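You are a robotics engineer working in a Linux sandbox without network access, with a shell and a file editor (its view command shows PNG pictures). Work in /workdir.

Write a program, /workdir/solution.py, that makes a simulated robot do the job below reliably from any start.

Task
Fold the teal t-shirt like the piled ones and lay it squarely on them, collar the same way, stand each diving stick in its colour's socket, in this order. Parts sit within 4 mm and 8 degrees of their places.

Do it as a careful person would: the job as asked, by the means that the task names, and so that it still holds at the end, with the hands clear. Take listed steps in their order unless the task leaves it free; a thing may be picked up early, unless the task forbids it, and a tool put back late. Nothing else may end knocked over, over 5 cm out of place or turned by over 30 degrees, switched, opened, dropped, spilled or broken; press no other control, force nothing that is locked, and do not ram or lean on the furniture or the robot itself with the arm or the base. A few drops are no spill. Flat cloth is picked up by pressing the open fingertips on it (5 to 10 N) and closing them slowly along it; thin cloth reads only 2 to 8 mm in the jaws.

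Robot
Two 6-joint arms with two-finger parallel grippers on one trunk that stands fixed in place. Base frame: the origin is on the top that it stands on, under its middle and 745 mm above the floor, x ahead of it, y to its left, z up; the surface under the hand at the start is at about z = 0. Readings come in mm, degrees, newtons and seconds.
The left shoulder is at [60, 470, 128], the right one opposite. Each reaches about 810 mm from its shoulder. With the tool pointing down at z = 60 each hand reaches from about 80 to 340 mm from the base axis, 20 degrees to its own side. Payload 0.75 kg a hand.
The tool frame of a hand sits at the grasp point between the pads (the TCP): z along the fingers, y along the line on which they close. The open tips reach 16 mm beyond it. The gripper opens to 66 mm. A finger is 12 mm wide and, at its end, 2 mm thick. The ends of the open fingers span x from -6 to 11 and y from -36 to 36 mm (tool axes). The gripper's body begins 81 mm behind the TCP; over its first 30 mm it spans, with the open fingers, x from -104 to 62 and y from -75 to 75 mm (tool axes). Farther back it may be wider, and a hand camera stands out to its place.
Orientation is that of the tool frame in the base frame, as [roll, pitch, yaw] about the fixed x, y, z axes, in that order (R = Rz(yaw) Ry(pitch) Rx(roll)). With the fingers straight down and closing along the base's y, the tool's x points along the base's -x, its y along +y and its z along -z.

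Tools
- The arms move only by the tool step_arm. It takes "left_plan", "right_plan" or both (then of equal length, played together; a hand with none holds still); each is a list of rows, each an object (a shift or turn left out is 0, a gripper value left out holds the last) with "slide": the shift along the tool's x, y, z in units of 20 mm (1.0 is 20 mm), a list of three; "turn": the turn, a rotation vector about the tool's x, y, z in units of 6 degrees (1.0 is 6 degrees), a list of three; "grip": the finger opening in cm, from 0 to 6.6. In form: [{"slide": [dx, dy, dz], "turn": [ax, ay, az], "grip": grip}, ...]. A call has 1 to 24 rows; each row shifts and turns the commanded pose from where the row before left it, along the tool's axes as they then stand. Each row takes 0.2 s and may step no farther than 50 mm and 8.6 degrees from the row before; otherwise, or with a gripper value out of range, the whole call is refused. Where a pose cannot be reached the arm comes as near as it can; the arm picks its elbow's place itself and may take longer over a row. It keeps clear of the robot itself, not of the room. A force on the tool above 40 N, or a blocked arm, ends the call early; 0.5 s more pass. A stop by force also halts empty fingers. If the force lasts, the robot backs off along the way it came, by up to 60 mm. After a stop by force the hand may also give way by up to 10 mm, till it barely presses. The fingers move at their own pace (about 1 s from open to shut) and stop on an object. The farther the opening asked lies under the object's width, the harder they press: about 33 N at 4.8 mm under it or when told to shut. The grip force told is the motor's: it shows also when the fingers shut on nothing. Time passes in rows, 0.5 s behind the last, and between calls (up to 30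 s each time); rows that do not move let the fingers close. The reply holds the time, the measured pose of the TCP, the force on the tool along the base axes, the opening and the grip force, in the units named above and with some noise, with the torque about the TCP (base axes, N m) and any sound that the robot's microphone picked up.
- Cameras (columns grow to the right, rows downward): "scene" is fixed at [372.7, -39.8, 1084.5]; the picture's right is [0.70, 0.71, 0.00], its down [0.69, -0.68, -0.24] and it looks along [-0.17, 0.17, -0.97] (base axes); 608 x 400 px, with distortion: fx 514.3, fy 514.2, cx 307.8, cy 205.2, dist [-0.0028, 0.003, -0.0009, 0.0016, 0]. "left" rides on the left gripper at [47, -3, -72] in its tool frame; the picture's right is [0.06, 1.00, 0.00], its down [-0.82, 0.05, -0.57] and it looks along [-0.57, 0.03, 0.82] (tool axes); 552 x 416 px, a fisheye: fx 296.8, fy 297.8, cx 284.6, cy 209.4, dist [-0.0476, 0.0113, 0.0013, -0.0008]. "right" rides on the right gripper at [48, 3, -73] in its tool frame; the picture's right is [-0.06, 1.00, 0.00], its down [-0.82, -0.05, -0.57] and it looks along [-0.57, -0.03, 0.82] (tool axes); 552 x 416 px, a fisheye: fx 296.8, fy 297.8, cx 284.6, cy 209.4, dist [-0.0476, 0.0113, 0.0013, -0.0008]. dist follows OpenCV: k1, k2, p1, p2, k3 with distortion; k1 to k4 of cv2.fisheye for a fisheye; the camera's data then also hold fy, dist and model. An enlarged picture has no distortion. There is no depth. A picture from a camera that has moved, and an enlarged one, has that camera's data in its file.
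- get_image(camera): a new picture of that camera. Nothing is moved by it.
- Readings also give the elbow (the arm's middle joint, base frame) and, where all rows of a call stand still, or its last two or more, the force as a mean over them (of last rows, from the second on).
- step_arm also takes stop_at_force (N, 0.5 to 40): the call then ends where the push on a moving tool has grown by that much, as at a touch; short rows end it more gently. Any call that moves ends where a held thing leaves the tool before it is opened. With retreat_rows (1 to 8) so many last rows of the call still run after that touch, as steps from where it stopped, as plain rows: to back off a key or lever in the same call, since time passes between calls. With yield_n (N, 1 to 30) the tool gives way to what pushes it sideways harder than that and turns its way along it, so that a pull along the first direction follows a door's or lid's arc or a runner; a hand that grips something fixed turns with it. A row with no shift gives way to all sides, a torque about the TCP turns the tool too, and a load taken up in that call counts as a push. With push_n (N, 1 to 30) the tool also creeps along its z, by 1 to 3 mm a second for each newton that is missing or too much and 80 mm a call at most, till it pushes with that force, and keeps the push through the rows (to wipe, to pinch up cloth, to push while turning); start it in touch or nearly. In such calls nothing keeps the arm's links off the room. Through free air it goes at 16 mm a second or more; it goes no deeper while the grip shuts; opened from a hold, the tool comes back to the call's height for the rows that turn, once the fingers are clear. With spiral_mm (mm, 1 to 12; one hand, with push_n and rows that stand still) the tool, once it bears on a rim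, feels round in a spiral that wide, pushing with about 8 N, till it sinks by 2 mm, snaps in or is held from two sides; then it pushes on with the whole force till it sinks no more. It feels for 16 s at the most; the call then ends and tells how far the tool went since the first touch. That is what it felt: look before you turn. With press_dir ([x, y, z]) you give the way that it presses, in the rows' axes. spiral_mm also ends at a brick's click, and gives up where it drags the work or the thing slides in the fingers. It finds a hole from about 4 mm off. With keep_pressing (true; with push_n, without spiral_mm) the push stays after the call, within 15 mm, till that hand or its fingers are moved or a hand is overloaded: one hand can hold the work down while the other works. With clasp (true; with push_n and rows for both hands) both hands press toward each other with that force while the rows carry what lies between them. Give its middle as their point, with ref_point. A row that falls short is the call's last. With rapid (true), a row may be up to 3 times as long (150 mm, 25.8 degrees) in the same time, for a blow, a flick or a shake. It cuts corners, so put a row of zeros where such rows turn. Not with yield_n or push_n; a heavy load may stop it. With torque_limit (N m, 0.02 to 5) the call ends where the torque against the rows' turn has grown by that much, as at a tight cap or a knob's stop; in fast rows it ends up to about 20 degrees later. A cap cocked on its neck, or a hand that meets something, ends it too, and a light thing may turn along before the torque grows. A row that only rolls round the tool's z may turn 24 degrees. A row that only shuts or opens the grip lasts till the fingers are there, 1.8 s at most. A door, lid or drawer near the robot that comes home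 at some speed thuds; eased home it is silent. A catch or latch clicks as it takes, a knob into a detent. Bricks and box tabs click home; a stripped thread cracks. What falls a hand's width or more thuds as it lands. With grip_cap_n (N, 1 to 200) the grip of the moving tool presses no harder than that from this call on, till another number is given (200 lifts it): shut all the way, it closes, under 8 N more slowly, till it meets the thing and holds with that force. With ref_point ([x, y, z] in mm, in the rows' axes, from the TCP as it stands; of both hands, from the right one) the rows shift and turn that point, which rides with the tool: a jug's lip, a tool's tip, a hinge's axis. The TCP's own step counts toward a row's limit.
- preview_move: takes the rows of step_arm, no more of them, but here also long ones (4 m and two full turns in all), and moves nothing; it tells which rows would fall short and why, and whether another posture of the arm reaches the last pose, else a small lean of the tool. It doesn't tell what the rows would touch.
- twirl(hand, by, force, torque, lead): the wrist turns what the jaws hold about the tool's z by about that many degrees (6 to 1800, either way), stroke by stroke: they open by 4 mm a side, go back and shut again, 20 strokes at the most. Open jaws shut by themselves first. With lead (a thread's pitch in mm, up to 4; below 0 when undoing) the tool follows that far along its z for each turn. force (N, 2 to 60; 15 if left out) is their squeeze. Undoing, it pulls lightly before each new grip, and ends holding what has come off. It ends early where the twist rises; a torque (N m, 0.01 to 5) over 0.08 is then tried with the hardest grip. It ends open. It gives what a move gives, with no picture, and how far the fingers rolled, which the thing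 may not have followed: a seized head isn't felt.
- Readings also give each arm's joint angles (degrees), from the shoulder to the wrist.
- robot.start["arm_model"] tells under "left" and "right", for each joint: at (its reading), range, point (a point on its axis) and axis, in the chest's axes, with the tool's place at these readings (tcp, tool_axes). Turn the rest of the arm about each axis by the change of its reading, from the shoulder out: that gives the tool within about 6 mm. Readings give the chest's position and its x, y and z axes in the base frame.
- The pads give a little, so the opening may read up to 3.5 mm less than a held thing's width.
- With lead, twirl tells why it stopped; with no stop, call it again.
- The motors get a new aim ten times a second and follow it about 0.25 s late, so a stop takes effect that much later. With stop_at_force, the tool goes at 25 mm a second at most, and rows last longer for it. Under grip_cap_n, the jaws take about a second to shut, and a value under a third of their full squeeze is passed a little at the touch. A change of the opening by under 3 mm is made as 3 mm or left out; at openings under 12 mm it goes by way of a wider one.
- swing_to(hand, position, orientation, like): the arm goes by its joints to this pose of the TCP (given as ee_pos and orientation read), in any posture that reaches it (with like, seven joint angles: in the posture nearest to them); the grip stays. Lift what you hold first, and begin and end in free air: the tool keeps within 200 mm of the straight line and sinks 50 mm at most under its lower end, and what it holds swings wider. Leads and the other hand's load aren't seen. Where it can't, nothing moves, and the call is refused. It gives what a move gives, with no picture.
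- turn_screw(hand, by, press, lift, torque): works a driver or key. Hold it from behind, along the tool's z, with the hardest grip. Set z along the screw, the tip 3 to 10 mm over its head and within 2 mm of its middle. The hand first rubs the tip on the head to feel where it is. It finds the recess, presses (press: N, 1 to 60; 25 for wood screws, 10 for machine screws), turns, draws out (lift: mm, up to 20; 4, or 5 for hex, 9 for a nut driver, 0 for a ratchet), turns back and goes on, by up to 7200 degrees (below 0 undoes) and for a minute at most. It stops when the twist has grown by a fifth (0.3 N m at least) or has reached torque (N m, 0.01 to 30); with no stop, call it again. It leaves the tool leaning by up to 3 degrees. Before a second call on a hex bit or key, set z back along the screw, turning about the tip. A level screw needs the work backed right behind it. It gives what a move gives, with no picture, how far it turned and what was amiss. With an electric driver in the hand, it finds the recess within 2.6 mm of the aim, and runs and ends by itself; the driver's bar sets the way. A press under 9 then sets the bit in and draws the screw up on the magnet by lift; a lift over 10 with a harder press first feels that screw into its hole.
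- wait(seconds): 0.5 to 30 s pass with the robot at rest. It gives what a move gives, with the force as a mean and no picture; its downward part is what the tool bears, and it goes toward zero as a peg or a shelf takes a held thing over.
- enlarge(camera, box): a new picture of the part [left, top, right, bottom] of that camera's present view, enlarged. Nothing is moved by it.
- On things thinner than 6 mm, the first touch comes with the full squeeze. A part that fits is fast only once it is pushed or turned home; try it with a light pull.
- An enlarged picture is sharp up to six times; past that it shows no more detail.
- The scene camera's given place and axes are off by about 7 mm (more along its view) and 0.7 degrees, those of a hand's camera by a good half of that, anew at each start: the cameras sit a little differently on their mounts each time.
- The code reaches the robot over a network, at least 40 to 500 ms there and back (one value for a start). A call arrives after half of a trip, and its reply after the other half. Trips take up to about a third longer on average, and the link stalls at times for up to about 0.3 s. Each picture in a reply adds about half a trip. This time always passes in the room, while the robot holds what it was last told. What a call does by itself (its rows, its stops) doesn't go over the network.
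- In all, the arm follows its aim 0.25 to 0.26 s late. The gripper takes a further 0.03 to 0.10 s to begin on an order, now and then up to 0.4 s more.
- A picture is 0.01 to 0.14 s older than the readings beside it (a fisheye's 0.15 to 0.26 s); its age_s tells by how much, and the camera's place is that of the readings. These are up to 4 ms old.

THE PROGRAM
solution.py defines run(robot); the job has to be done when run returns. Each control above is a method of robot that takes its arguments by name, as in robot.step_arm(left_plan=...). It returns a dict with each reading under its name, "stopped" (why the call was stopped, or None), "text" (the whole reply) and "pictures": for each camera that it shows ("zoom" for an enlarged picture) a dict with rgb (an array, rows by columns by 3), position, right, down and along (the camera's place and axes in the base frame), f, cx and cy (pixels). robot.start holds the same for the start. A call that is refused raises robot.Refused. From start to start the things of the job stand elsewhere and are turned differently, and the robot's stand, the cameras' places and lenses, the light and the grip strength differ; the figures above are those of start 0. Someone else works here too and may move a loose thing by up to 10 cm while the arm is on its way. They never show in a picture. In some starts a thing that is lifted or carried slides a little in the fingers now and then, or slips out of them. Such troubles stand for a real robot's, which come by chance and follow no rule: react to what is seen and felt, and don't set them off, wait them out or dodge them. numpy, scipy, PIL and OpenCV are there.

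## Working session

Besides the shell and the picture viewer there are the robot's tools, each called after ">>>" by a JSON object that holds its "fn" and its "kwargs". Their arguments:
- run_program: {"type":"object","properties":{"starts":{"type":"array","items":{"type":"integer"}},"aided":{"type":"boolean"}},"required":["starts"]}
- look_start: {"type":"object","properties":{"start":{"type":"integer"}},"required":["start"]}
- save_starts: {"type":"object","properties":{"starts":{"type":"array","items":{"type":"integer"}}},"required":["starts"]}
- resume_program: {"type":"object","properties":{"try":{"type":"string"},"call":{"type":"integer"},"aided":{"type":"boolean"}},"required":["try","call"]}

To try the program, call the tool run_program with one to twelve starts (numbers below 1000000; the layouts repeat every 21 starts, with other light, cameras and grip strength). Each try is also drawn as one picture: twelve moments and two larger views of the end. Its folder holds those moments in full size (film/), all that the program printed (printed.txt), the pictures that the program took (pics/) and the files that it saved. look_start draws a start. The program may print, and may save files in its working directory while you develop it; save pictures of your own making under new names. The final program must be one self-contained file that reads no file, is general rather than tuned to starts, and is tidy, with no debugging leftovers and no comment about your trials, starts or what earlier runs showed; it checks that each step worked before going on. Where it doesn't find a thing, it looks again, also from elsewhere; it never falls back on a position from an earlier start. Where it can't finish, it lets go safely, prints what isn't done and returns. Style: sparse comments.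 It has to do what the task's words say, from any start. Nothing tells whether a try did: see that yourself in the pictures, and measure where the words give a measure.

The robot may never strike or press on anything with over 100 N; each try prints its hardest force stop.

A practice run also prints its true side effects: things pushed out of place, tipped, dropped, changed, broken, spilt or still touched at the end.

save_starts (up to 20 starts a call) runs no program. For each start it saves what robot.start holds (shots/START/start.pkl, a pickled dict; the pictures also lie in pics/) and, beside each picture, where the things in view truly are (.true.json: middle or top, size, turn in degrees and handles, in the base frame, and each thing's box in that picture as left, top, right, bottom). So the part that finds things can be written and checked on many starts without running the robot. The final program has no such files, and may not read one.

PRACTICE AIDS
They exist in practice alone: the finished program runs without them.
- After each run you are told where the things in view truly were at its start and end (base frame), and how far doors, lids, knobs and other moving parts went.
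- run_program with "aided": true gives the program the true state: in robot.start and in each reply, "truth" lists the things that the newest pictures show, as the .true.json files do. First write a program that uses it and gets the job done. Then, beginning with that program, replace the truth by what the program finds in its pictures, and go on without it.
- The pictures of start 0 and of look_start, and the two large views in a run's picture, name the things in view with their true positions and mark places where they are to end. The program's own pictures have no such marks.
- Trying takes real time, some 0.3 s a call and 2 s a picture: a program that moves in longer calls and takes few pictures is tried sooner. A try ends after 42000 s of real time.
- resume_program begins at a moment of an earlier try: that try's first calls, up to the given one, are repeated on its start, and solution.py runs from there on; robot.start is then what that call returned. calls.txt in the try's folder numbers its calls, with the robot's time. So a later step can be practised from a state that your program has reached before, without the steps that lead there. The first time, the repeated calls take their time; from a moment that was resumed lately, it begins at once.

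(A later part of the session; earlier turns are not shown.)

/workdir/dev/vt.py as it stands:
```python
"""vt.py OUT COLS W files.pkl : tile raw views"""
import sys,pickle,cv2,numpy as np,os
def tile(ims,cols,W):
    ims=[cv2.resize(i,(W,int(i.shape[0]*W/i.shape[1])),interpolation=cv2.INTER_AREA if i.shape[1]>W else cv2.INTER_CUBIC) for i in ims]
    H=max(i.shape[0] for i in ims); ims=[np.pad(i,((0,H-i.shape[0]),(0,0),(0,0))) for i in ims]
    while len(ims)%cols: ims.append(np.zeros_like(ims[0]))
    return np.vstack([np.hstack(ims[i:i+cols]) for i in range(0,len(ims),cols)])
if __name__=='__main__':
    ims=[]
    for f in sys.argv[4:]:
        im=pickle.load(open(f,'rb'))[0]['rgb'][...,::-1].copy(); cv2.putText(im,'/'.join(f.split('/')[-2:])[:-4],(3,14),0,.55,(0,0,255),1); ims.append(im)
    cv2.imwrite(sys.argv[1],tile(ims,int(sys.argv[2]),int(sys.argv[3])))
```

>>> {"fn": "run_program", "kwargs": {"starts": [294,296,298,300,303,304,306,307,309,310,311,314], "aided": true}}

```text
start 294: the program ran to its end; ended at 366 s after 195 calls; force stops 0; side effects: none; picture: runs/028_start294/film.png
truly, at the start (base frame, mm): teal t-shirt middle [369.0, -128.0, 26.0], its own corners (two of the hem, then the upper outer ends) [[351.0, -121.0, 1.0], [385.0, -179.0, 1.0], [407.0, -215.0, 5.0], [302.0, -55.0, 1.0]], the middle of its top edge [370.0, -243.0, 1.0], 24% lying open; red diving stick middle [469.0, 410.0, 8.0], turned -30.0 degrees; yellow diving stick middle [521.0, 219.0, 8.0], turned 127.0 degrees; green diving stick middle [369.0, 235.0, 8.0], turned -38.0 degrees; blue diving stick middle [520.0, 443.0, 8.0], turned 0.0 degrees; pink diving stick middle [411.0, 403.0, 8.0], turned 88.0 degrees; purple diving stick middle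 [445.0, 158.0, 8.0], turned 153.0 degrees; diving stick stand middle [295.0, 435.0, 18.0], turned -180.0 degrees; folded white t-shirt middle [172.0, 189.0, 31.0], turned 79.0 degrees; folded orange t-shirt middle [175.0, 201.0, 10.0], turned 76.0 degrees
truly, at the end (base frame, mm): teal t-shirt middle [183.0, 188.0, 55.0], its own corners (two of the hem, then the upper outer ends) [[94.0, 175.0, 53.0], [111.0, 237.0, 48.0], [141.0, 159.0, 57.0], [146.0, 220.0, 66.0]], the middle of its top edge [70.0, 226.0, 43.0], 28% lying open; red diving stick middle [469.0, 410.0, 8.0], turned -30.0 degrees; yellow diving stick middle [521.0, 219.0, 8.0], turned 127.0 degrees; green diving stick middle [369.0, 235.0, 8.0], turned -38.0 degrees; blue diving stick middle [520.0, 443.0, 8.0], turned 0.0 degrees; pink diving stick middle [411.0, 403.0, 8.0], turned 88.0 degrees; purple diving stick middle [445.0, 158.0, 8.0], turned 153.0 degrees; diving stick stand middle [295.0, 435.0, 18.0], turned -180.0 degrees

start 296: the program ran to its end; ended at 375 s after 232 calls; force stops 0; side effects: none; picture: runs/028_start296/film.png
truly, at the start (base frame, mm): teal t-shirt middle [340.0, -396.0, 26.0], its own corners (two of the hem, then the upper outer ends) [[322.0, -392.0, 1.0], [364.0, -444.0, 1.0], [392.0, -476.0, 5.0], [264.0, -334.0, 1.0]], the middle of its top edge [359.0, -510.0, 1.0], 24% lying open; red diving stick middle [468.0, 210.0, 8.0], turned -30.0 degrees; yellow diving stick middle [519.0, 25.0, 8.0], turned 142.0 degrees; green diving stick middle [407.0, 59.0, 8.0], turned -17.0 degrees; blue diving stick middle [512.0, 196.0, 8.0], turned 12.0 degrees; pink diving stick middle [411.0, 208.0, 8.0], turned 30.0 degrees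; purple diving stick middle [469.0, 35.0, 8.0], turned 173.0 degrees; folded white t-shirt middle [228.0, -49.0, 31.0], turned 76.0 degrees; diving stick stand middle [295.0, 235.0, 18.0], turned -180.0 degrees; folded orange t-shirt middle [232.0, -40.0, 10.0], turned 74.0 degrees
truly, at the end (base frame, mm): teal t-shirt middle [237.0, -41.0, 60.0], its own corners (two of the hem, then the upper outer ends) [[153.0, -59.0, 47.0], [230.0, 24.0, 43.0], [157.0, -35.0, 47.0], [198.0, 0.0, 44.0]], the middle of its top edge [108.0, -10.0, 35.0], 28% lying open; red diving stick middle [468.0, 210.0, 8.0], turned -30.0 degrees; yellow diving stick middle [519.0, 25.0, 8.0], turned 142.0 degrees; green diving stick middle [407.0, 59.0, 8.0], turned -17.0 degrees; blue diving stick middle [512.0, 196.0, 8.0], turned 12.0 degrees; pink diving stick middle [411.0, 208.0, 8.0], turned 30.0 degrees; purple diving stick middle [469.0, 35.0, 8.0], turned 173.0 degrees; diving stick stand middle [295.0, 235.0, 18.0], turned -180.0 degrees
Not done (t-shirt): the t-shirt does not lie neatly on the pile

start 298: the program ran to its end; ended at 338 s after 203 calls; force stops 0; side effects: none; picture: runs/028_start298/film.png
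truly, at the start (base frame, mm): teal t-shirt middle [342.0, -219.0, 26.0], its own corners (two of the hem, then the upper outer ends) [[323.0, -220.0, 1.0], [377.0, -259.0, 1.0], [411.0, -284.0, 5.0], [253.0, -177.0, 1.0]], the middle of its top edge [387.0, -325.0, 1.0], 24% lying open; red diving stick middle [456.0, 319.0, 8.0], turned -34.0 degrees; yellow diving stick middle [521.0, 144.0, 8.0], turned 132.0 degrees; green diving stick middle [406.0, 153.0, 8.0], turned -3.0 degrees; blue diving stick middle [511.0, 348.0, 8.0], turned -5.0 degrees; pink diving stick middle [403.0, 305.0, 8.0], turned 53.0 degrees; purple diving stick middle [466.0, 106.0, 8.0], turned 159.0 degrees; folded white t-shirt middle [203.0, 113.0, 31.0], turned 93.0 degrees; folded orange t-shirt middle [202.0, 120.0, 10.0], turned 91.0 degrees; diving stick stand middle [295.0, 335.0, 18.0], turned -180.0 degrees
truly, at the end (base frame, mm): teal t-shirt middle [226.0, 110.0, 56.0], its own corners (two of the hem, then the upper outer ends) [[143.0, 42.0, 51.0], [141.0, 135.0, 47.0], [165.0, 93.0, 55.0], [219.0, 143.0, 60.0]], the middle of its top edge [105.0, 96.0, 43.0], 27% lying open; red diving stick middle [456.0, 319.0, 8.0], turned -34.0 degrees; yellow diving stick middle [521.0, 144.0, 8.0], turned 132.0 degrees; green diving stick middle [406.0, 153.0, 8.0], turned -3.0 degrees; blue diving stick middle [511.0, 348.0, 8.0], turned -5.0 degrees; pink diving stick middle [403.0, 305.0, 8.0], turned 53.0 degrees; purple diving stick middle [466.0, 106.0, 8.0], turned 159.0 degrees; diving stick stand middle [295.0, 335.0, 18.0], turned -180.0 degrees

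start 300: the program ran to its end; ended at 328 s after 197 calls; force stops 0; side effects: none; picture: runs/028_start300/film.png
truly, at the start (base frame, mm): teal t-shirt middle [335.0, -319.0, 26.0], its own corners (two of the hem, then the upper outer ends) [[317.0, -326.0, 1.0], [382.0, -344.0, 1.0], [423.0, -354.0, 5.0], [236.0, -312.0, 1.0]], the middle of its top edge [415.0, -401.0, 1.0], 24% lying open; red diving stick middle [471.0, 201.0, 8.0], turned -35.0 degrees; yellow diving stick middle [513.0, 23.0, 8.0], turned 112.0 degrees; green diving stick middle [427.0, 41.0, 8.0], turned -12.0 degrees; blue diving stick middle [520.0, 256.0, 8.0], turned 16.0 degrees; pink diving stick middle [405.0, 262.0, 8.0], turned 26.0 degrees; purple diving stick middle [470.0, 60.0, 8.0], turned 162.0 degrees; folded white t-shirt middle [226.0, 37.0, 31.0], turned 75.0 degrees; folded orange t-shirt middle [230.0, 46.0, 10.0], turned 72.0 degrees; diving stick stand middle [295.0, 235.0, 18.0], turned -180.0 degrees
truly, at the end (base frame, mm): teal t-shirt middle [241.0, 41.0, 58.0], its own corners (two of the hem, then the upper outer ends) [[146.0, 15.0, 46.0], [185.0, 94.0, 51.0], [198.0, 39.0, 69.0], [228.0, 109.0, 62.0]], the middle of its top edge [116.0, 74.0, 43.0], 28% lying open; red diving stick middle [471.0, 201.0, 8.0], turned -35.0 degrees; yellow diving stick middle [513.0, 23.0, 8.0], turned 1.0 degrees; green diving stick middle [427.0, 41.0, 8.0], turned 5.0 degrees; blue diving stick middle [520.0, 256.0, 8.0], turned 16.0 degrees; pink diving stick middle [405.0, 262.0, 8.0], turned 26.0 degrees; purple diving stick middle [470.0, 60.0, 8.0], turned 162.0 degrees

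start 303: the program ran to its end; ended at 374 s after 216 calls; force stops 0; side effects: none; picture: runs/028_start303/film.png
truly, at the start (base frame, mm): teal t-shirt middle [336.0, -294.0, 26.0], its own corners (two of the hem, then the upper outer ends) [[318.0, -291.0, 1.0], [361.0, -342.0, 1.0], [388.0, -374.0, 5.0], [259.0, -233.0, 1.0]], the middle of its top edge [356.0, -408.0, 1.0], 24% lying open; red diving stick middle [460.0, 200.0, 8.0], turned -34.0 degrees; yellow diving stick middle [527.0, 49.0, 8.0], turned 117.0 degrees; green diving stick middle [425.0, 51.0, 8.0], turned -8.0 degrees; blue diving stick middle [528.0, 219.0, 8.0], turned 10.0 degrees; pink diving stick middle [416.0, 249.0, 8.0], turned 54.0 degrees; purple diving stick middle [483.0, 38.0, 8.0], turned 161.0 degrees; folded white t-shirt middle [217.0, -27.0, 31.0], turned 82.0 degrees; diving stick stand middle [295.0, 235.0, 18.0], turned -180.0 degrees; folded orange t-shirt middle [220.0, -13.0, 10.0], turned 79.0 degrees
truly, at the end (base frame, mm): teal t-shirt middle [232.0, -26.0, 57.0], its own corners (two of the hem, then the upper outer ends) [[120.0, -42.0, 47.0], [150.0, 23.0, 50.0], [250.0, -15.0, 63.0], [225.0, -2.0, 58.0]], the middle of its top edge [119.0, -12.0, 44.0], 26% lying open; red diving stick middle [460.0, 200.0, 8.0], turned -34.0 degrees; yellow diving stick middle [527.0, 49.0, 8.0], turned 81.0 degrees; green diving stick middle [425.0, 51.0, 8.0], turned -8.0 degrees; blue diving stick middle [528.0, 219.0, 8.0], turned 10.0 degrees; pink diving stick middle [416.0, 249.0, 8.0], turned 54.0 degrees; purple diving stick middle [483.0, 38.0, 8.0], turned 0.0 degrees

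start 304: the program ran to its end; ended at 498 s after 268 calls; force stops 0; side effects: none; picture: runs/028_start304/film.png
truly, at the start (base frame, mm): teal t-shirt middle [312.0, -397.0, 26.0], its own corners (two of the hem, then the upper outer ends) [[293.0, -394.0, 1.0], [338.0, -443.0, 1.0], [368.0, -473.0, 5.0], [231.0, -339.0, 1.0]], the middle of its top edge [337.0, -509.0, 1.0], 24% lying open; red diving stick middle [468.0, 210.0, 8.0], turned -30.0 degrees; yellow diving stick middle [517.0, 15.0, 8.0], turned 115.0 degrees; green diving stick middle [421.0, 27.0, 8.0], turned -13.0 degrees; blue diving stick middle [516.0, 198.0, 8.0], turned 2.0 degrees; pink diving stick middle [414.0, 202.0, 8.0], turned 52.0 degrees; purple diving stick middle [470.0, 60.0, 8.0], turned 162.0 degrees; diving stick stand middle [295.0, 235.0, 18.0], turned -180.0 degrees; folded white t-shirt middle [240.0, -64.0, 31.0], turned 115.0 degrees; folded orange t-shirt middle [237.0, -54.0, 10.0], turned 113.0 degrees
truly, at the end (base frame, mm): teal t-shirt middle [247.0, -68.0, 59.0], its own corners (two of the hem, then the upper outer ends) [[210.0, -111.0, 51.0], [179.0, -31.0, 44.0], [168.0, -20.0, 43.0], [230.0, -15.0, 67.0]], the middle of its top edge [108.0, -93.0, 42.0], 28% lying open; red diving stick middle [468.0, 210.0, 8.0], turned -30.0 degrees; yellow diving stick middle [517.0, 15.0, 8.0], turned -2.0 degrees; green diving stick middle [421.0, 27.0, 8.0], turned -13.0 degrees; blue diving stick middle [516.0, 198.0, 8.0], turned 2.0 degrees; pink diving stick middle [414.0, 202.0, 8.0], turned 52.0 degrees; purple diving stick middle [470.0, 60.0, 8.0], turned 162.0 degrees; diving stick stand middle [295.0, 235.0, 18.0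], turned -180.0 degrees

start 306: the program ran to its end; ended at 425 s after 224 calls; force stops 0; side effects: none; picture: runs/028_start306/film.png
truly, at the start (base frame, mm): teal t-shirt middle [291.0, -342.0, 26.0], its own corners (two of the hem, then the upper outer ends) [[273.0, -337.0, 1.0], [311.0, -392.0, 1.0], [335.0, -426.0, 5.0], [219.0, -274.0, 1.0]], the middle of its top edge [300.0, -457.0, 1.0], 24% lying open; red diving stick middle [468.0, 210.0, 8.0], turned -30.0 degrees; yellow diving stick middle [526.0, 53.0, 8.0], turned 124.0 degrees; green diving stick middle [397.0, 31.0, 8.0], turned 4.0 degrees; blue diving stick middle [517.0, 226.0, 8.0], turned 7.0 degrees; pink diving stick middle [416.0, 226.0, 8.0], turned 46.0 degrees; purple diving stick middle [468.0, -7.0, 8.0], turned 161.0 degrees; diving stick stand middle [295.0, 235.0, 18.0], turned -180.0 degrees; folded white t-shirt middle [207.0, -74.0, 31.0], turned 109.0 degrees; folded orange t-shirt middle [204.0, -69.0, 10.0], turned 107.0 degrees
truly, at the end (base frame, mm): teal t-shirt middle [227.0, -70.0, 57.0], its own corners (two of the hem, then the upper outer ends) [[163.0, -162.0, 45.0], [172.0, 21.0, 46.0], [127.0, -86.0, 51.0], [224.0, -31.0, 47.0]], the middle of its top edge [107.0, -121.0, 42.0], 29% lying open; red diving stick middle [468.0, 210.0, 8.0], turned -30.0 degrees; yellow diving stick middle [526.0, 53.0, 8.0], turned 124.0 degrees; green diving stick middle [397.0, 31.0, 8.0], turned 4.0 degrees; blue diving stick middle [517.0, 226.0, 8.0], turned 7.0 degrees; pink diving stick middle [416.0, 226.0, 8.0], turned 46.0 degrees; purple diving stick middle [468.0, -7.0, 8.0], turned -5.0 degrees
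Not done (t-shirt): the t-shirt does not lie neatly on the pile

start 307: the program ran to its end; ended at 347 s after 202 calls; force stops 0; side effects: none; picture: runs/028_start307/film.png
truly, at the start (base frame, mm): teal t-shirt middle [355.0, -227.0, 26.0], its own corners (two of the hem, then the upper outer ends) [[337.0, -235.0, 1.0], [402.0, -253.0, 1.0], [443.0, -263.0, 5.0], [256.0, -220.0, 1.0]], the middle of its top edge [435.0, -310.0, 1.0], 24% lying open; red diving stick middle [374.0, 196.0, 8.0], turned -30.0 degrees; yellow diving stick middle [514.0, 112.0, 8.0], turned 129.0 degrees; green diving stick middle [421.0, 124.0, 8.0], turned -19.0 degrees; blue diving stick middle [510.0, 274.0, 8.0], turned 10.0 degrees; pink diving stick middle [436.0, 312.0, 8.0], turned 35.0 degrees; purple diving stick middle [470.0, 160.0, 8.0], turned 162.0 degrees; diving stick stand middle [295.0, 335.0, 18.0], turned -180.0 degrees; folded white t-shirt middle [191.0, 134.0, 31.0], turned 81.0 degrees; folded orange t-shirt middle [194.0, 148.0, 10.0], turned 79.0 degrees
truly, at the end (base frame, mm): teal t-shirt middle [204.0, 127.0, 57.0], its own corners (two of the hem, then the upper outer ends) [[99.0, 56.0, 46.0], [130.0, 202.0, 47.0], [171.0, 102.0, 56.0], [188.0, 135.0, 63.0]], the middle of its top edge [91.0, 165.0, 43.0], 29% lying open; red diving stick middle [374.0, 196.0, 8.0], turned -30.0 degrees; yellow diving stick middle [514.0, 112.0, 8.0], turned 12.0 degrees; green diving stick middle [421.0, 124.0, 8.0], turned -19.0 degrees; blue diving stick middle [510.0, 274.0, 8.0], turned 10.0 degrees; pink diving stick middle [436.0, 312.0, 8.0], turned 35.0 degrees; purple diving stick middle [470.0, 160.0, 8.0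], turned 162.0 degrees; diving stick stand middle [295.0, 335.0, 18.0], turned -180.0 degrees

start 309: the program ran to its end; ended at 361 s after 203 calls; force stops 0; side effects: none; picture: runs/028_start309/film.png
truly, at the start (base frame, mm): teal t-shirt middle [347.0, -293.0, 26.0], its own corners (two of the hem, then the upper outer ends) [[329.0, -293.0, 1.0], [381.0, -334.0, 1.0], [414.0, -360.0, 5.0], [259.0, -248.0, 1.0]], the middle of its top edge [389.0, -400.0, 1.0], 24% lying open; red diving stick middle [458.0, 303.0, 8.0], turned -29.0 degrees; yellow diving stick middle [512.0, 154.0, 8.0], turned 131.0 degrees; green diving stick middle [424.0, 141.0, 8.0], turned -19.0 degrees; blue diving stick middle [514.0, 326.0, 8.0], turned 19.0 degrees; pink diving stick middle [406.0, 320.0, 8.0], turned 33.0 degrees; purple diving stick middle [473.0, 137.0, 8.0], turned 170.0 degrees; folded white t-shirt middle [258.0, 126.0, 31.0], turned 96.0 degrees; folded orange t-shirt middle [256.0, 131.0, 10.0], turned 94.0 degrees; diving stick stand middle [295.0, 335.0, 18.0], turned -180.0 degrees
truly, at the end (base frame, mm): teal t-shirt middle [270.0, 124.0, 59.0], its own corners (two of the hem, then the upper outer ends) [[216.0, 59.0, 50.0], [182.0, 144.0, 59.0], [268.0, 137.0, 53.0], [251.0, 134.0, 53.0]], the middle of its top edge [147.0, 114.0, 43.0], 27% lying open; red diving stick middle [458.0, 303.0, 8.0], turned -29.0 degrees; yellow diving stick middle [512.0, 154.0, 8.0], turned 131.0 degrees; green diving stick middle [424.0, 141.0, 8.0], turned -19.0 degrees; blue diving stick middle [514.0, 326.0, 8.0], turned 19.0 degrees; pink diving stick middle [406.0, 320.0, 8.0], turned 33.0 degrees; purple diving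 stick middle [473.0, 137.0, 8.0], turned 170.0 degrees; diving stick stand middle [295.0, 335.0, 18.0], turned -180.0 degrees

start 310: the program ran to its end; ended at 417 s after 204 calls; force stops 0; side effects: none; picture: runs/028_start310/film.png
truly, at the start (base frame, mm): teal t-shirt middle [336.0, -407.0, 26.0], its own corners (two of the hem, then the upper outer ends) [[317.0, -410.0, 1.0], [374.0, -445.0, 1.0], [411.0, -466.0, 5.0], [243.0, -373.0, 1.0]], the middle of its top edge [390.0, -509.0, 1.0], 24% lying open; red diving stick middle [459.0, 223.0, 8.0], turned -34.0 degrees; yellow diving stick middle [521.0, 7.0, 8.0], turned 111.0 degrees; green diving stick middle [431.0, 51.0, 8.0], turned -11.0 degrees; blue diving stick middle [516.0, 214.0, 8.0], turned 26.0 degrees; pink diving stick middle [409.0, 262.0, 8.0], turned 40.0 degrees; purple diving stick middle [469.0, 76.0, 8.0], turned 166.0 degrees; diving stick stand middle [295.0, 235.0, 18.0], turned -180.0 degrees; folded white t-shirt middle [227.0, 11.0, 31.0], turned 73.0 degrees; folded orange t-shirt middle [232.0, 18.0, 10.0], turned 71.0 degrees
truly, at the end (base frame, mm): teal t-shirt middle [244.0, 8.0, 58.0], its own corners (two of the hem, then the upper outer ends) [[193.0, -6.0, 43.0], [204.0, 48.0, 47.0], [163.0, 8.0, 46.0], [210.0, 30.0, 49.0]], the middle of its top edge [113.0, 52.0, 36.0], 29% lying open; red diving stick middle [459.0, 223.0, 8.0], turned -34.0 degrees; yellow diving stick middle [521.0, 7.0, 8.0], turned -3.0 degrees; green diving stick middle [431.0, 51.0, 8.0], turned -11.0 degrees; blue diving stick middle [516.0, 214.0, 8.0], turned 26.0 degrees; pink diving stick middle [409.0, 262.0, 8.0], turned 40.0 degrees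; purple diving stick middle [469.0, 76.0, 8.0], turned 166.0 degrees
Not done (t-shirt): the t-shirt does not lie neatly on the pile

start 311: the program ran to its end; ended at 338 s after 194 calls; force stops 0; side effects: none; picture: runs/028_start311/film.png
truly, at the start (base frame, mm): teal t-shirt middle [298.0, -63.0, 26.0], its own corners (two of the hem, then the upper outer ends) [[280.0, -67.0, 1.0], [339.0, -98.0, 1.0], [377.0, -117.0, 5.0], [203.0, -36.0, 1.0]], the middle of its top edge [360.0, -161.0, 1.0], 24% lying open; red diving stick middle [419.0, 460.0, 8.0], turned -30.0 degrees; yellow diving stick middle [469.0, 306.0, 8.0], turned 138.0 degrees; green diving stick middle [318.0, 198.0, 8.0], turned -23.0 degrees; blue diving stick middle [467.0, 455.0, 8.0], turned 3.0 degrees; pink diving stick middle [377.0, 456.0, 8.0], turned 90.0 degrees; purple diving stick middle [313.0, 336.0, 8.0], turned 144.0 degrees; diving stick stand middle [245.0, 485.0, 18.0], turned -180.0 degrees; folded white t-shirt middle [93.0, 193.0, 31.0], turned 97.0 degrees; folded orange t-shirt middle [91.0, 197.0, 10.0], turned 94.0 degrees
truly, at the end (base frame, mm): teal t-shirt middle [115.0, 184.0, 56.0], its own corners (two of the hem, then the upper outer ends) [[51.0, 79.0, 35.0], [49.0, 219.0, 43.0], [33.0, 187.0, 47.0], [97.0, 159.0, 50.0]], the middle of its top edge [-2.0, 166.0, 43.0], 30% lying open; red diving stick middle [419.0, 460.0, 8.0], turned -30.0 degrees; yellow diving stick middle [469.0, 306.0, 8.0], turned 138.0 degrees; green diving stick middle [318.0, 198.0, 8.0], turned -23.0 degrees; blue diving stick middle [467.0, 455.0, 8.0], turned 3.0 degrees; pink diving stick middle [377.0, 456.0, 8.0], turned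 90.0 degrees; purple diving stick middle [313.0, 336.0, 8.0], turned 144.0 degrees; diving stick stand middle [245.0, 485.0, 18.0], turned -180.0 degrees
Not done (t-shirt): the t-shirt does not lie neatly on the pile

start 314: the program ran to its end; ended at 343 s after 204 calls; force stops 0; side effects: none; picture: runs/028_start314/film.png
truly, at the start (base frame, mm): teal t-shirt middle [271.0, -137.0, 26.0], its own corners (two of the hem, then the upper outer ends) [[252.0, -133.0, 1.0], [294.0, -185.0, 1.0], [320.0, -218.0, 5.0], [195.0, -73.0, 1.0]], the middle of its top edge [287.0, -251.0, 1.0], 24% lying open; red diving stick middle [411.0, 460.0, 8.0], turned -29.0 degrees; yellow diving stick middle [467.0, 304.0, 8.0], turned 138.0 degrees; green diving stick middle [357.0, 251.0, 8.0], turned -5.0 degrees; blue diving stick middle [479.0, 491.0, 8.0], turned 9.0 degrees; pink diving stick middle [365.0, 435.0, 8.0], turned 37.0 degrees; purple diving stick middle [421.0, 290.0, 8.0], turned 169.0 degrees; diving stick stand middle [245.0, 485.0, 18.0], turned -180.0 degrees; folded white t-shirt middle [188.0, 233.0, 31.0], turned 97.0 degrees; folded orange t-shirt middle [186.0, 238.0, 10.0], turned 94.0 degrees
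truly, at the end (base frame, mm): teal t-shirt middle [213.0, 230.0, 59.0], its own corners (two of the hem, then the upper outer ends) [[132.0, 164.0, 56.0], [132.0, 249.0, 62.0], [191.0, 197.0, 79.0], [205.0, 263.0, 51.0]], the middle of its top edge [94.0, 217.0, 43.0], 25% lying open; red diving stick middle [411.0, 460.0, 8.0], turned -29.0 degrees; yellow diving stick middle [467.0, 304.0, 8.0], turned 138.0 degrees; green diving stick middle [357.0, 251.0, 8.0], turned -5.0 degrees; blue diving stick middle [479.0, 491.0, 8.0], turned 9.0 degrees; pink diving stick middle [365.0, 435.0, 8.0], turned 37.0 degrees; purple diving stick middle [421.0, 290.0, 8.0], turned 169.0 degrees; diving stick stand middle [245.0, 485.0, 18.0], turned -180.0 degrees; folded white t-shirt middle [188.0, 233.0, 31.0], turned 97.0 degrees; folded orange t-shirt middle [186.0, 238.0, 10.0], turned 94.0 degrees
```

```bash
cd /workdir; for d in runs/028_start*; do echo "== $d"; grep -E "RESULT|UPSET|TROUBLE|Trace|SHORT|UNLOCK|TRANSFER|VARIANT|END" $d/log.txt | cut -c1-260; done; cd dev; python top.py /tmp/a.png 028
```

```text
== runs/028_start294
[163 t=298.2 r=1681] VARIANT 76.0
[163 t=298.2 r=1681] TRANSFER size 219.3 178.2 angle 0.2
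[188 t=355.6 r=2129] RESULT size [234.4, 187.8] overhang far,left,near,right [-0.9, 7.0, 4.7, -8.7] angle -3.5 shape l,w,fill,collar,turn,sun,crease [24.6, 5.4, 66.3, 9.7, 53.1, 0.2, 48.0] place [53.7, 39.7, 43.8] 2.6439424
[193 t=365.7 r=2136] END [('teal t-shirt', [183.0, 188.0, 55.0], None), ('red diving stick', [469.0, 410.0, 8.0], 90), ('yellow diving stick', [521.0, 219.0, 8.0], 90), ('green diving stick', [369.0, 235.0, 8.0], 90), ('blue diving stick', [520.0, 443.0, 8.0],
== runs/028_start296
[194 t=311.6 r=1894] VARIANT 76.0
[194 t=311.6 r=1894] TRANSFER size 223.9 187.4 angle -3.1
[223 t=364.5 r=2280] RESULT size [246.6, 195.4] overhang far,left,near,right [6.3, 9.3, 19.0, -3.2] angle -7.5 shape l,w,fill,collar,turn,sun,crease [80.0, 29.1, 93.6, 43.4, 51.9, 16.4, 65.2] place [146.3, 14.7, 93.8] 3.8553462
[228 t=371.8 r=2287] TROUBLE the t-shirt does not lie neatly on the pile
[230 t=375.1 r=2289] END [('teal t-shirt', [237.0, -41.0, 60.0], None), ('red diving stick', [468.0, 210.0, 8.0], 90), ('yellow diving stick', [519.0, 25.0, 8.0], 90), ('green diving stick', [407.0, 59.0, 8.0], 90), ('blue diving stick', [512.0, 196.0, 8.0], 9
== runs/028_start298
[166 t=273.0 r=1527] VARIANT 76.0
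[166 t=273.0 r=1527] TRANSFER size 216.3 188.8 angle -1.7
[194 t=327.7 r=1973] RESULT size [232.3, 186.1] overhang far,left,near,right [8.0, 0.1, 3.9, 3.2] angle 6.5 shape l,w,fill,collar,turn,sun,crease [15.0, 13.2, 66.1, 13.6, 57.2, 47.2, 28.1] place [61.5, -0.4, 81.2] 2.852113
[201 t=338.4 r=1982] END [('teal t-shirt', [226.0, 110.0, 56.0], None), ('red diving stick', [456.0, 319.0, 8.0], 90), ('yellow diving stick', [521.0, 144.0, 8.0], 90), ('green diving stick', [406.0, 153.0, 8.0], 90), ('blue diving stick', [511.0, 348.0, 8.0],
== runs/028_start300
[160 t=259.7 r=1620] VARIANT 76.0
[160 t=259.7 r=1620] TRANSFER size 217.9 191.8 angle -3.5
[188 t=317.3 r=2080] RESULT size [238.8, 186.9] overhang far,left,near,right [1.4, 2.4, 8.4, -4.5] angle 0.0 shape l,w,fill,collar,turn,sun,crease [44.3, 9.7, 60.1, 24.6, 5.6, 92.9, 74.4] place [64.6, 20.4, 0.0] 2.646233
[195 t=328.0 r=2090] END [('teal t-shirt', [241.0, 41.0, 58.0], None), ('red diving stick', [471.0, 201.0, 8.0], 90), ('yellow diving stick', [513.0, 23.0, 8.0], 90), ('green diving stick', [427.0, 41.0, 8.0], 90), ('blue diving stick', [520.0, 256.0, 8.0], 90
== runs/028_start303
[179 t=306.9 r=1798] VARIANT 82.0
[179 t=306.9 r=1798] TRANSFER size 220.7 197.5 angle -2.1
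[207 t=362.4 r=2221] RESULT size [224.4, 188.9] overhang far,left,near,right [-1.8, 5.9, -2.9, -5.9] angle -1.0 shape l,w,fill,collar,turn,sun,crease [20.7, 0.2, 63.3, 30.4, 41.5, 15.8, 39.4] place [45.0, 26.8, 12.5] 2.5864162
[214 t=373.9 r=2230] END [('teal t-shirt', [232.0, -26.0, 57.0], None), ('red diving stick', [460.0, 200.0, 8.0], 90), ('yellow diving stick', [527.0, 49.0, 8.0], 90), ('green diving stick', [425.0, 51.0, 8.0], 90), ('blue diving stick', [528.0, 219.0, 8.0], 9
== runs/028_start304
[175 t=326.9 r=2100] UPSET the fingers did not take the cloth
[230 t=424.6 r=2528] VARIANT 76.0
[230 t=424.6 r=2528] TRANSFER size 236.7 172.8 angle -1.0
[259 t=485.5 r=2837] RESULT size [253.1, 176.3] overhang far,left,near,right [13.0, -3.9, 13.2, -8.5] angle 2.5 shape l,w,fill,collar,turn,sun,crease [109.4, 57.8, 77.6, 20.7, 90.3, 24.4, 36.7] place [101.4, 38.8, 31.2] 3.5703378
[266 t=498.0 r=2846] END [('teal t-shirt', [247.0, -68.0, 59.0], None), ('red diving stick', [468.0, 210.0, 8.0], 90), ('yellow diving stick', [517.0, 15.0, 8.0], 90), ('green diving stick', [421.0, 27.0, 8.0], 90), ('blue diving stick', [516.0, 198.0, 8.0], 9
== runs/028_start306
[187 t=350.9 r=2182] VARIANT 76.0
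[187 t=350.9 r=2182] TRANSFER size 219.9 215.1 angle -2.4
[215 t=411.9 r=2496] RESULT size [247.0, 209.3] overhang far,left,near,right [4.3, 7.8, 12.4, 13.3] angle 6.5 shape l,w,fill,collar,turn,sun,crease [81.7, 92.2, 98.9, 2.6, 59.8, 36.6, 194.1] place [102.4, -19.4, 81.2] 3.826631
[220 t=420.9 r=2503] TROUBLE the t-shirt does not lie neatly on the pile
[222 t=424.7 r=2505] END [('teal t-shirt', [227.0, -70.0, 57.0], None), ('red diving stick', [468.0, 210.0, 8.0], 90), ('yellow diving stick', [526.0, 53.0, 8.0], 90), ('green diving stick', [397.0, 31.0, 8.0], 90), ('blue diving stick', [517.0, 226.0, 8.0], 9
== runs/028_start307
[163 t=277.1 r=1681] VARIANT 82.0
[163 t=277.1 r=1681] TRANSFER size 219.7 205.2 angle 5.6
[193 t=336.5 r=2267] RESULT size [228.0, 206.8] overhang far,left,near,right [0.2, 6.3, -1.3, 11.1] angle -3.0 shape l,w,fill,collar,turn,sun,crease [4.5, 80.7, 78.9, 34.7, 45.8, 87.1, 74.7] place [85.1, 5.8, 37.5] 2.615006
[200 t=347.5 r=2275] END [('teal t-shirt', [204.0, 127.0, 57.0], None), ('red diving stick', [374.0, 196.0, 8.0], 90), ('yellow diving stick', [514.0, 112.0, 8.0], 90), ('green diving stick', [421.0, 124.0, 8.0], 90), ('blue diving stick', [510.0, 274.0, 8.0],
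== runs/028_start309
[165 t=290.4 r=1680] VARIANT 82.0
[165 t=290.4 r=1680] TRANSFER size 227.5 202.7 angle 2.8
[194 t=349.4 r=2123] RESULT size [234.2, 181.4] overhang far,left,near,right [4.6, -3.1, 5.8, -6.7] angle 3.0 shape l,w,fill,collar,turn,sun,crease [23.7, 34.6, 71.9, 2.2, 32.5, 22.7, 67.3] place [44.7, 30.3, 37.5] 3.4411724
[201 t=361.0 r=2133] END [('teal t-shirt', [270.0, 124.0, 59.0], None), ('red diving stick', [458.0, 303.0, 8.0], 90), ('yellow diving stick', [512.0, 154.0, 8.0], 90), ('green diving stick', [424.0, 141.0, 8.0], 90), ('blue diving stick', [514.0, 326.0, 8.0],
== runs/028_start310
[167 t=339.2 r=1988] VARIANT 76.0
[167 t=339.2 r=1988] TRANSFER size 239.5 176.1 angle 4.6
[195 t=403.3 r=2397] RESULT size [258.1, 207.2] overhang far,left,near,right [8.9, 12.7, 15.3, 3.2] angle 6.0 shape l,w,fill,collar,turn,sun,crease [132.3, 82.8, 117.4, 47.2, 22.4, 15.0, 153.5] place [117.5, -14.7, 75.0] 2.909884
[200 t=412.7 r=2404] TROUBLE the t-shirt does not lie neatly on the pile
[202 t=416.6 r=2407] END [('teal t-shirt', [244.0, 8.0, 58.0], None), ('red diving stick', [459.0, 223.0, 8.0], 90), ('yellow diving stick', [521.0, 7.0, 8.0], 90), ('green diving stick', [431.0, 51.0, 8.0], 90), ('blue diving stick', [516.0, 214.0, 8.0], 90),
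== runs/028_start311
[164 t=274.8 r=1514] VARIANT 82.0
[164 t=274.8 r=1514] TRANSFER size 218.0 211.1 angle 3.8
[187 t=327.3 r=2001] RESULT size [225.9, 215.1] overhang far,left,near,right [4.8, 2.1, -3.5, 22.6] angle 3.5 shape l,w,fill,collar,turn,sun,crease [13.9, 118.5, 83.3, 17.3, 90.9, 59.5, 54.8] place [174.0, 16.0, 43.8] 3.0485737
[190 t=334.1 r=2007] TROUBLE the t-shirt does not lie neatly on the pile
[192 t=337.5 r=2009] END [('teal t-shirt', [115.0, 184.0, 56.0], None), ('red diving stick', [419.0, 460.0, 8.0], 90), ('yellow diving stick', [469.0, 306.0, 8.0], 90), ('green diving stick', [318.0, 198.0, 8.0], 90), ('blue diving stick', [467.0, 455.0, 8.0],
== runs/028_start314
[167 t=271.9 r=1597] VARIANT 76.0
[167 t=271.9 r=1597] TRANSFER size 210.5 186.8 angle 1.4
[197 t=334.4 r=2122] RESULT size [235.3, 182.0] overhang far,left,near,right [13.6, -10.3, -0.2, -2.3] angle 5.0 shape l,w,fill,collar,turn,sun,crease [28.6, 31.7, 96.4, 9.0, 50.7, 7.0, 54.2] place [104.9, 46.8, 62.5] 2.7394533
[202 t=343.4 r=2129] END [('teal t-shirt', [213.0, 230.0, 59.0], None), ('red diving stick', [411.0, 460.0, 8.0], 90), ('yellow diving stick', [467.0, 304.0, 8.0], 90), ('green diving stick', [357.0, 251.0, 8.0], 90), ('blue diving stick', [479.0, 491.0, 8.0],
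```

View /tmp/a.png

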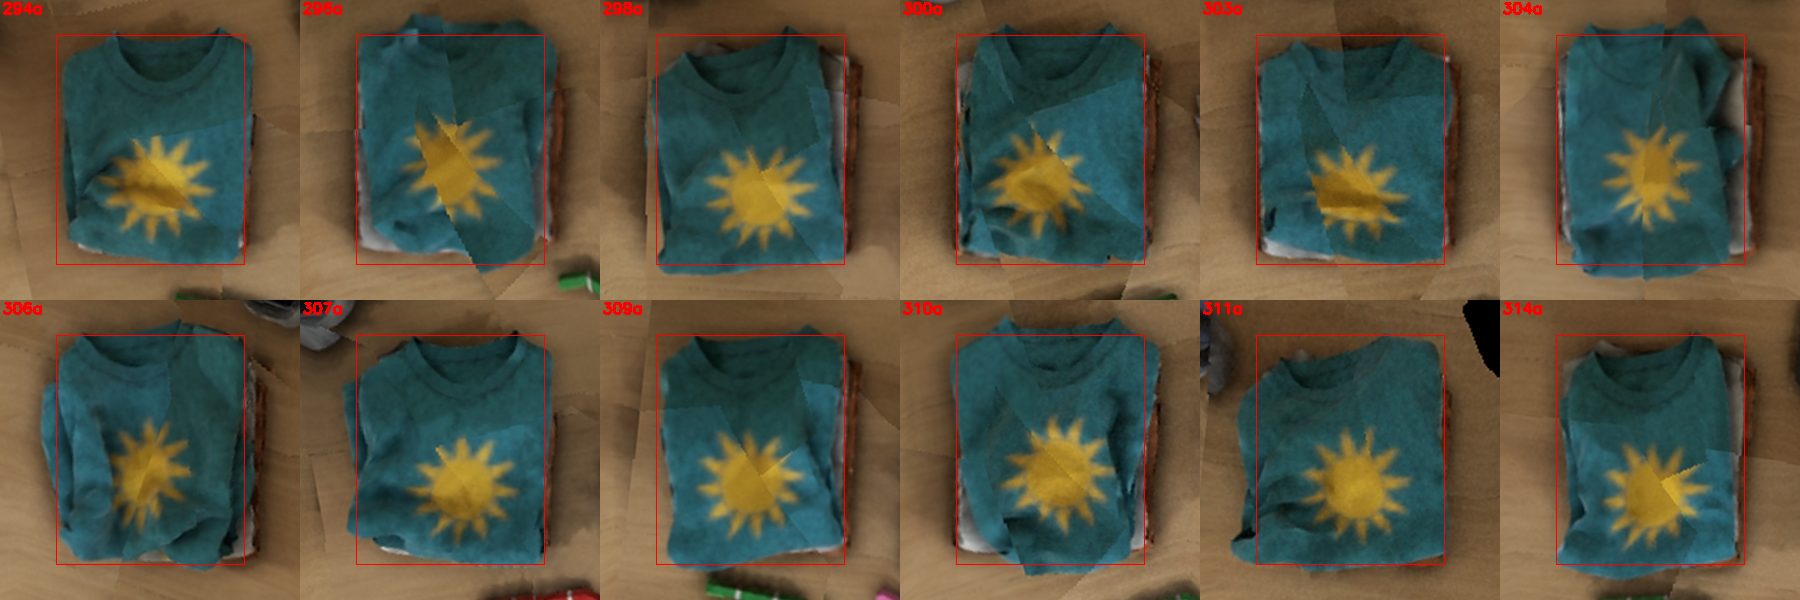

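```bash
cd /workdir/dev; cat top.py; python obl.py /tmp/b.png 028 480 4 294 296 298 300 303 304 306 307 309 310 311 314; cat obl.py
```

```text
"""top.py OUT RUN[:starts].. : every judged result in the pile's frame, with measures"""
import sys,glob,re,pickle,ast; sys.path.insert(0,'/workdir/dev')
from sol import *
def results(run):
    for d in sorted(glob.glob(f'/workdir/runs/{run}_start*')):
        L=open(d+'/log.txt').read().splitlines(); n=0
        for l in L:
            m=re.search(r'\] pile (\[.*?\]) (\S+) (\S+)',l)
            if m: c,a,ln=vec(ast.literal_eval(m[1])),float(m[2]),float(m[3]); pile=Frame(c+bearing(a)*(ln/2+5-PILE_LENGTH),a)
            if '] survey' in l: f=f'{d}/s{int(l[1:].split()[0]):03d}.pkl'
            if '] RESULT' in l:
                rgb,o,t,z=pickle.load(open(f,'rb')); n+=1
                yield d.split('start')[-1]+'abcdefgh'[n-1],pile,Blob(o,rgb.astype(np.float32),np.ones(DESK.shape,bool)),t
def picture(pile,b,text):
    g=np.stack(np.meshgrid(np.arange(-35,265,1.),np.arange(-150,150,1.),indexing='ij'),-1)
    px=((pile.origin+g@pile.axes-DESK.low)/2).astype(np.float32)
    im=cv2.remap(b.rgb,px[...,::-1].copy(),None,cv2.INTER_CUBIC).clip(0,255).astype(np.uint8)[...,::-1].copy()
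    cv2.rectangle(im,(150-94,35),(150+94,35+229),(0,0,255),1)
    for i,s in enumerate(text): cv2.putText(im,s,(2,13+i*270//max(1,len(text)-1)),0,0.5,(0,0,255) if i==0 else (0,0,0),2 if i==0 else 1)
    return im
if __name__=='__main__':
    ims=[]
    for run in sys.argv[2:]:
        for k,pile,b,t in results(run): ims.append(picture(pile,b,[k]))
    ims+=[ims[0]*0]*(-len(ims)%6)
    cv2.imwrite(sys.argv[1],np.vstack([np.hstack(ims[i:i+6]) for i in range(0,len(ims),6)]))
"""obl.py OUT RUN W cols starts.. : cropped oblique views of the result"""
import sys,pickle; sys.path.insert(0,'/workdir/dev')
from sol import *
from vt import tile
out,run,W,cols=sys.argv[1:5]; ims=[]
for k in sys.argv[5:]:
    d=f'/workdir/runs/{run}_start{k}'
    for l in [l for l in open(d+'/log.txt') if '] oblique' in l][-2:]:
        im=pickle.load(open(f'{d}/v{int(l[1:].split()[0]):03d}.pkl','rb'))[0]['rgb']
        m=cv2.morphologyEx(coloured(im.astype(np.float32),'teal').astype(np.uint8),cv2.MORPH_OPEN,np.ones((5,5))); y,x=np.nonzero(m)
        cy,cx=(int(np.median(y)),int(np.median(x))) if len(y) else (200,270)
        im=np.pad(im,((120,120),(190,190),(0,0)))[cy+10:cy+250,cx:cx+380,::-1]; im=np.clip(im*(150/np.percentile(im.max(2),70)),0,255).astype(np.uint8).copy()
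        cv2.putText(im,k,(3,18),0,.7,(0,0,255),2); ims.append(im)
cv2.imwrite(out,tile(ims,int(cols),int(W)))
```

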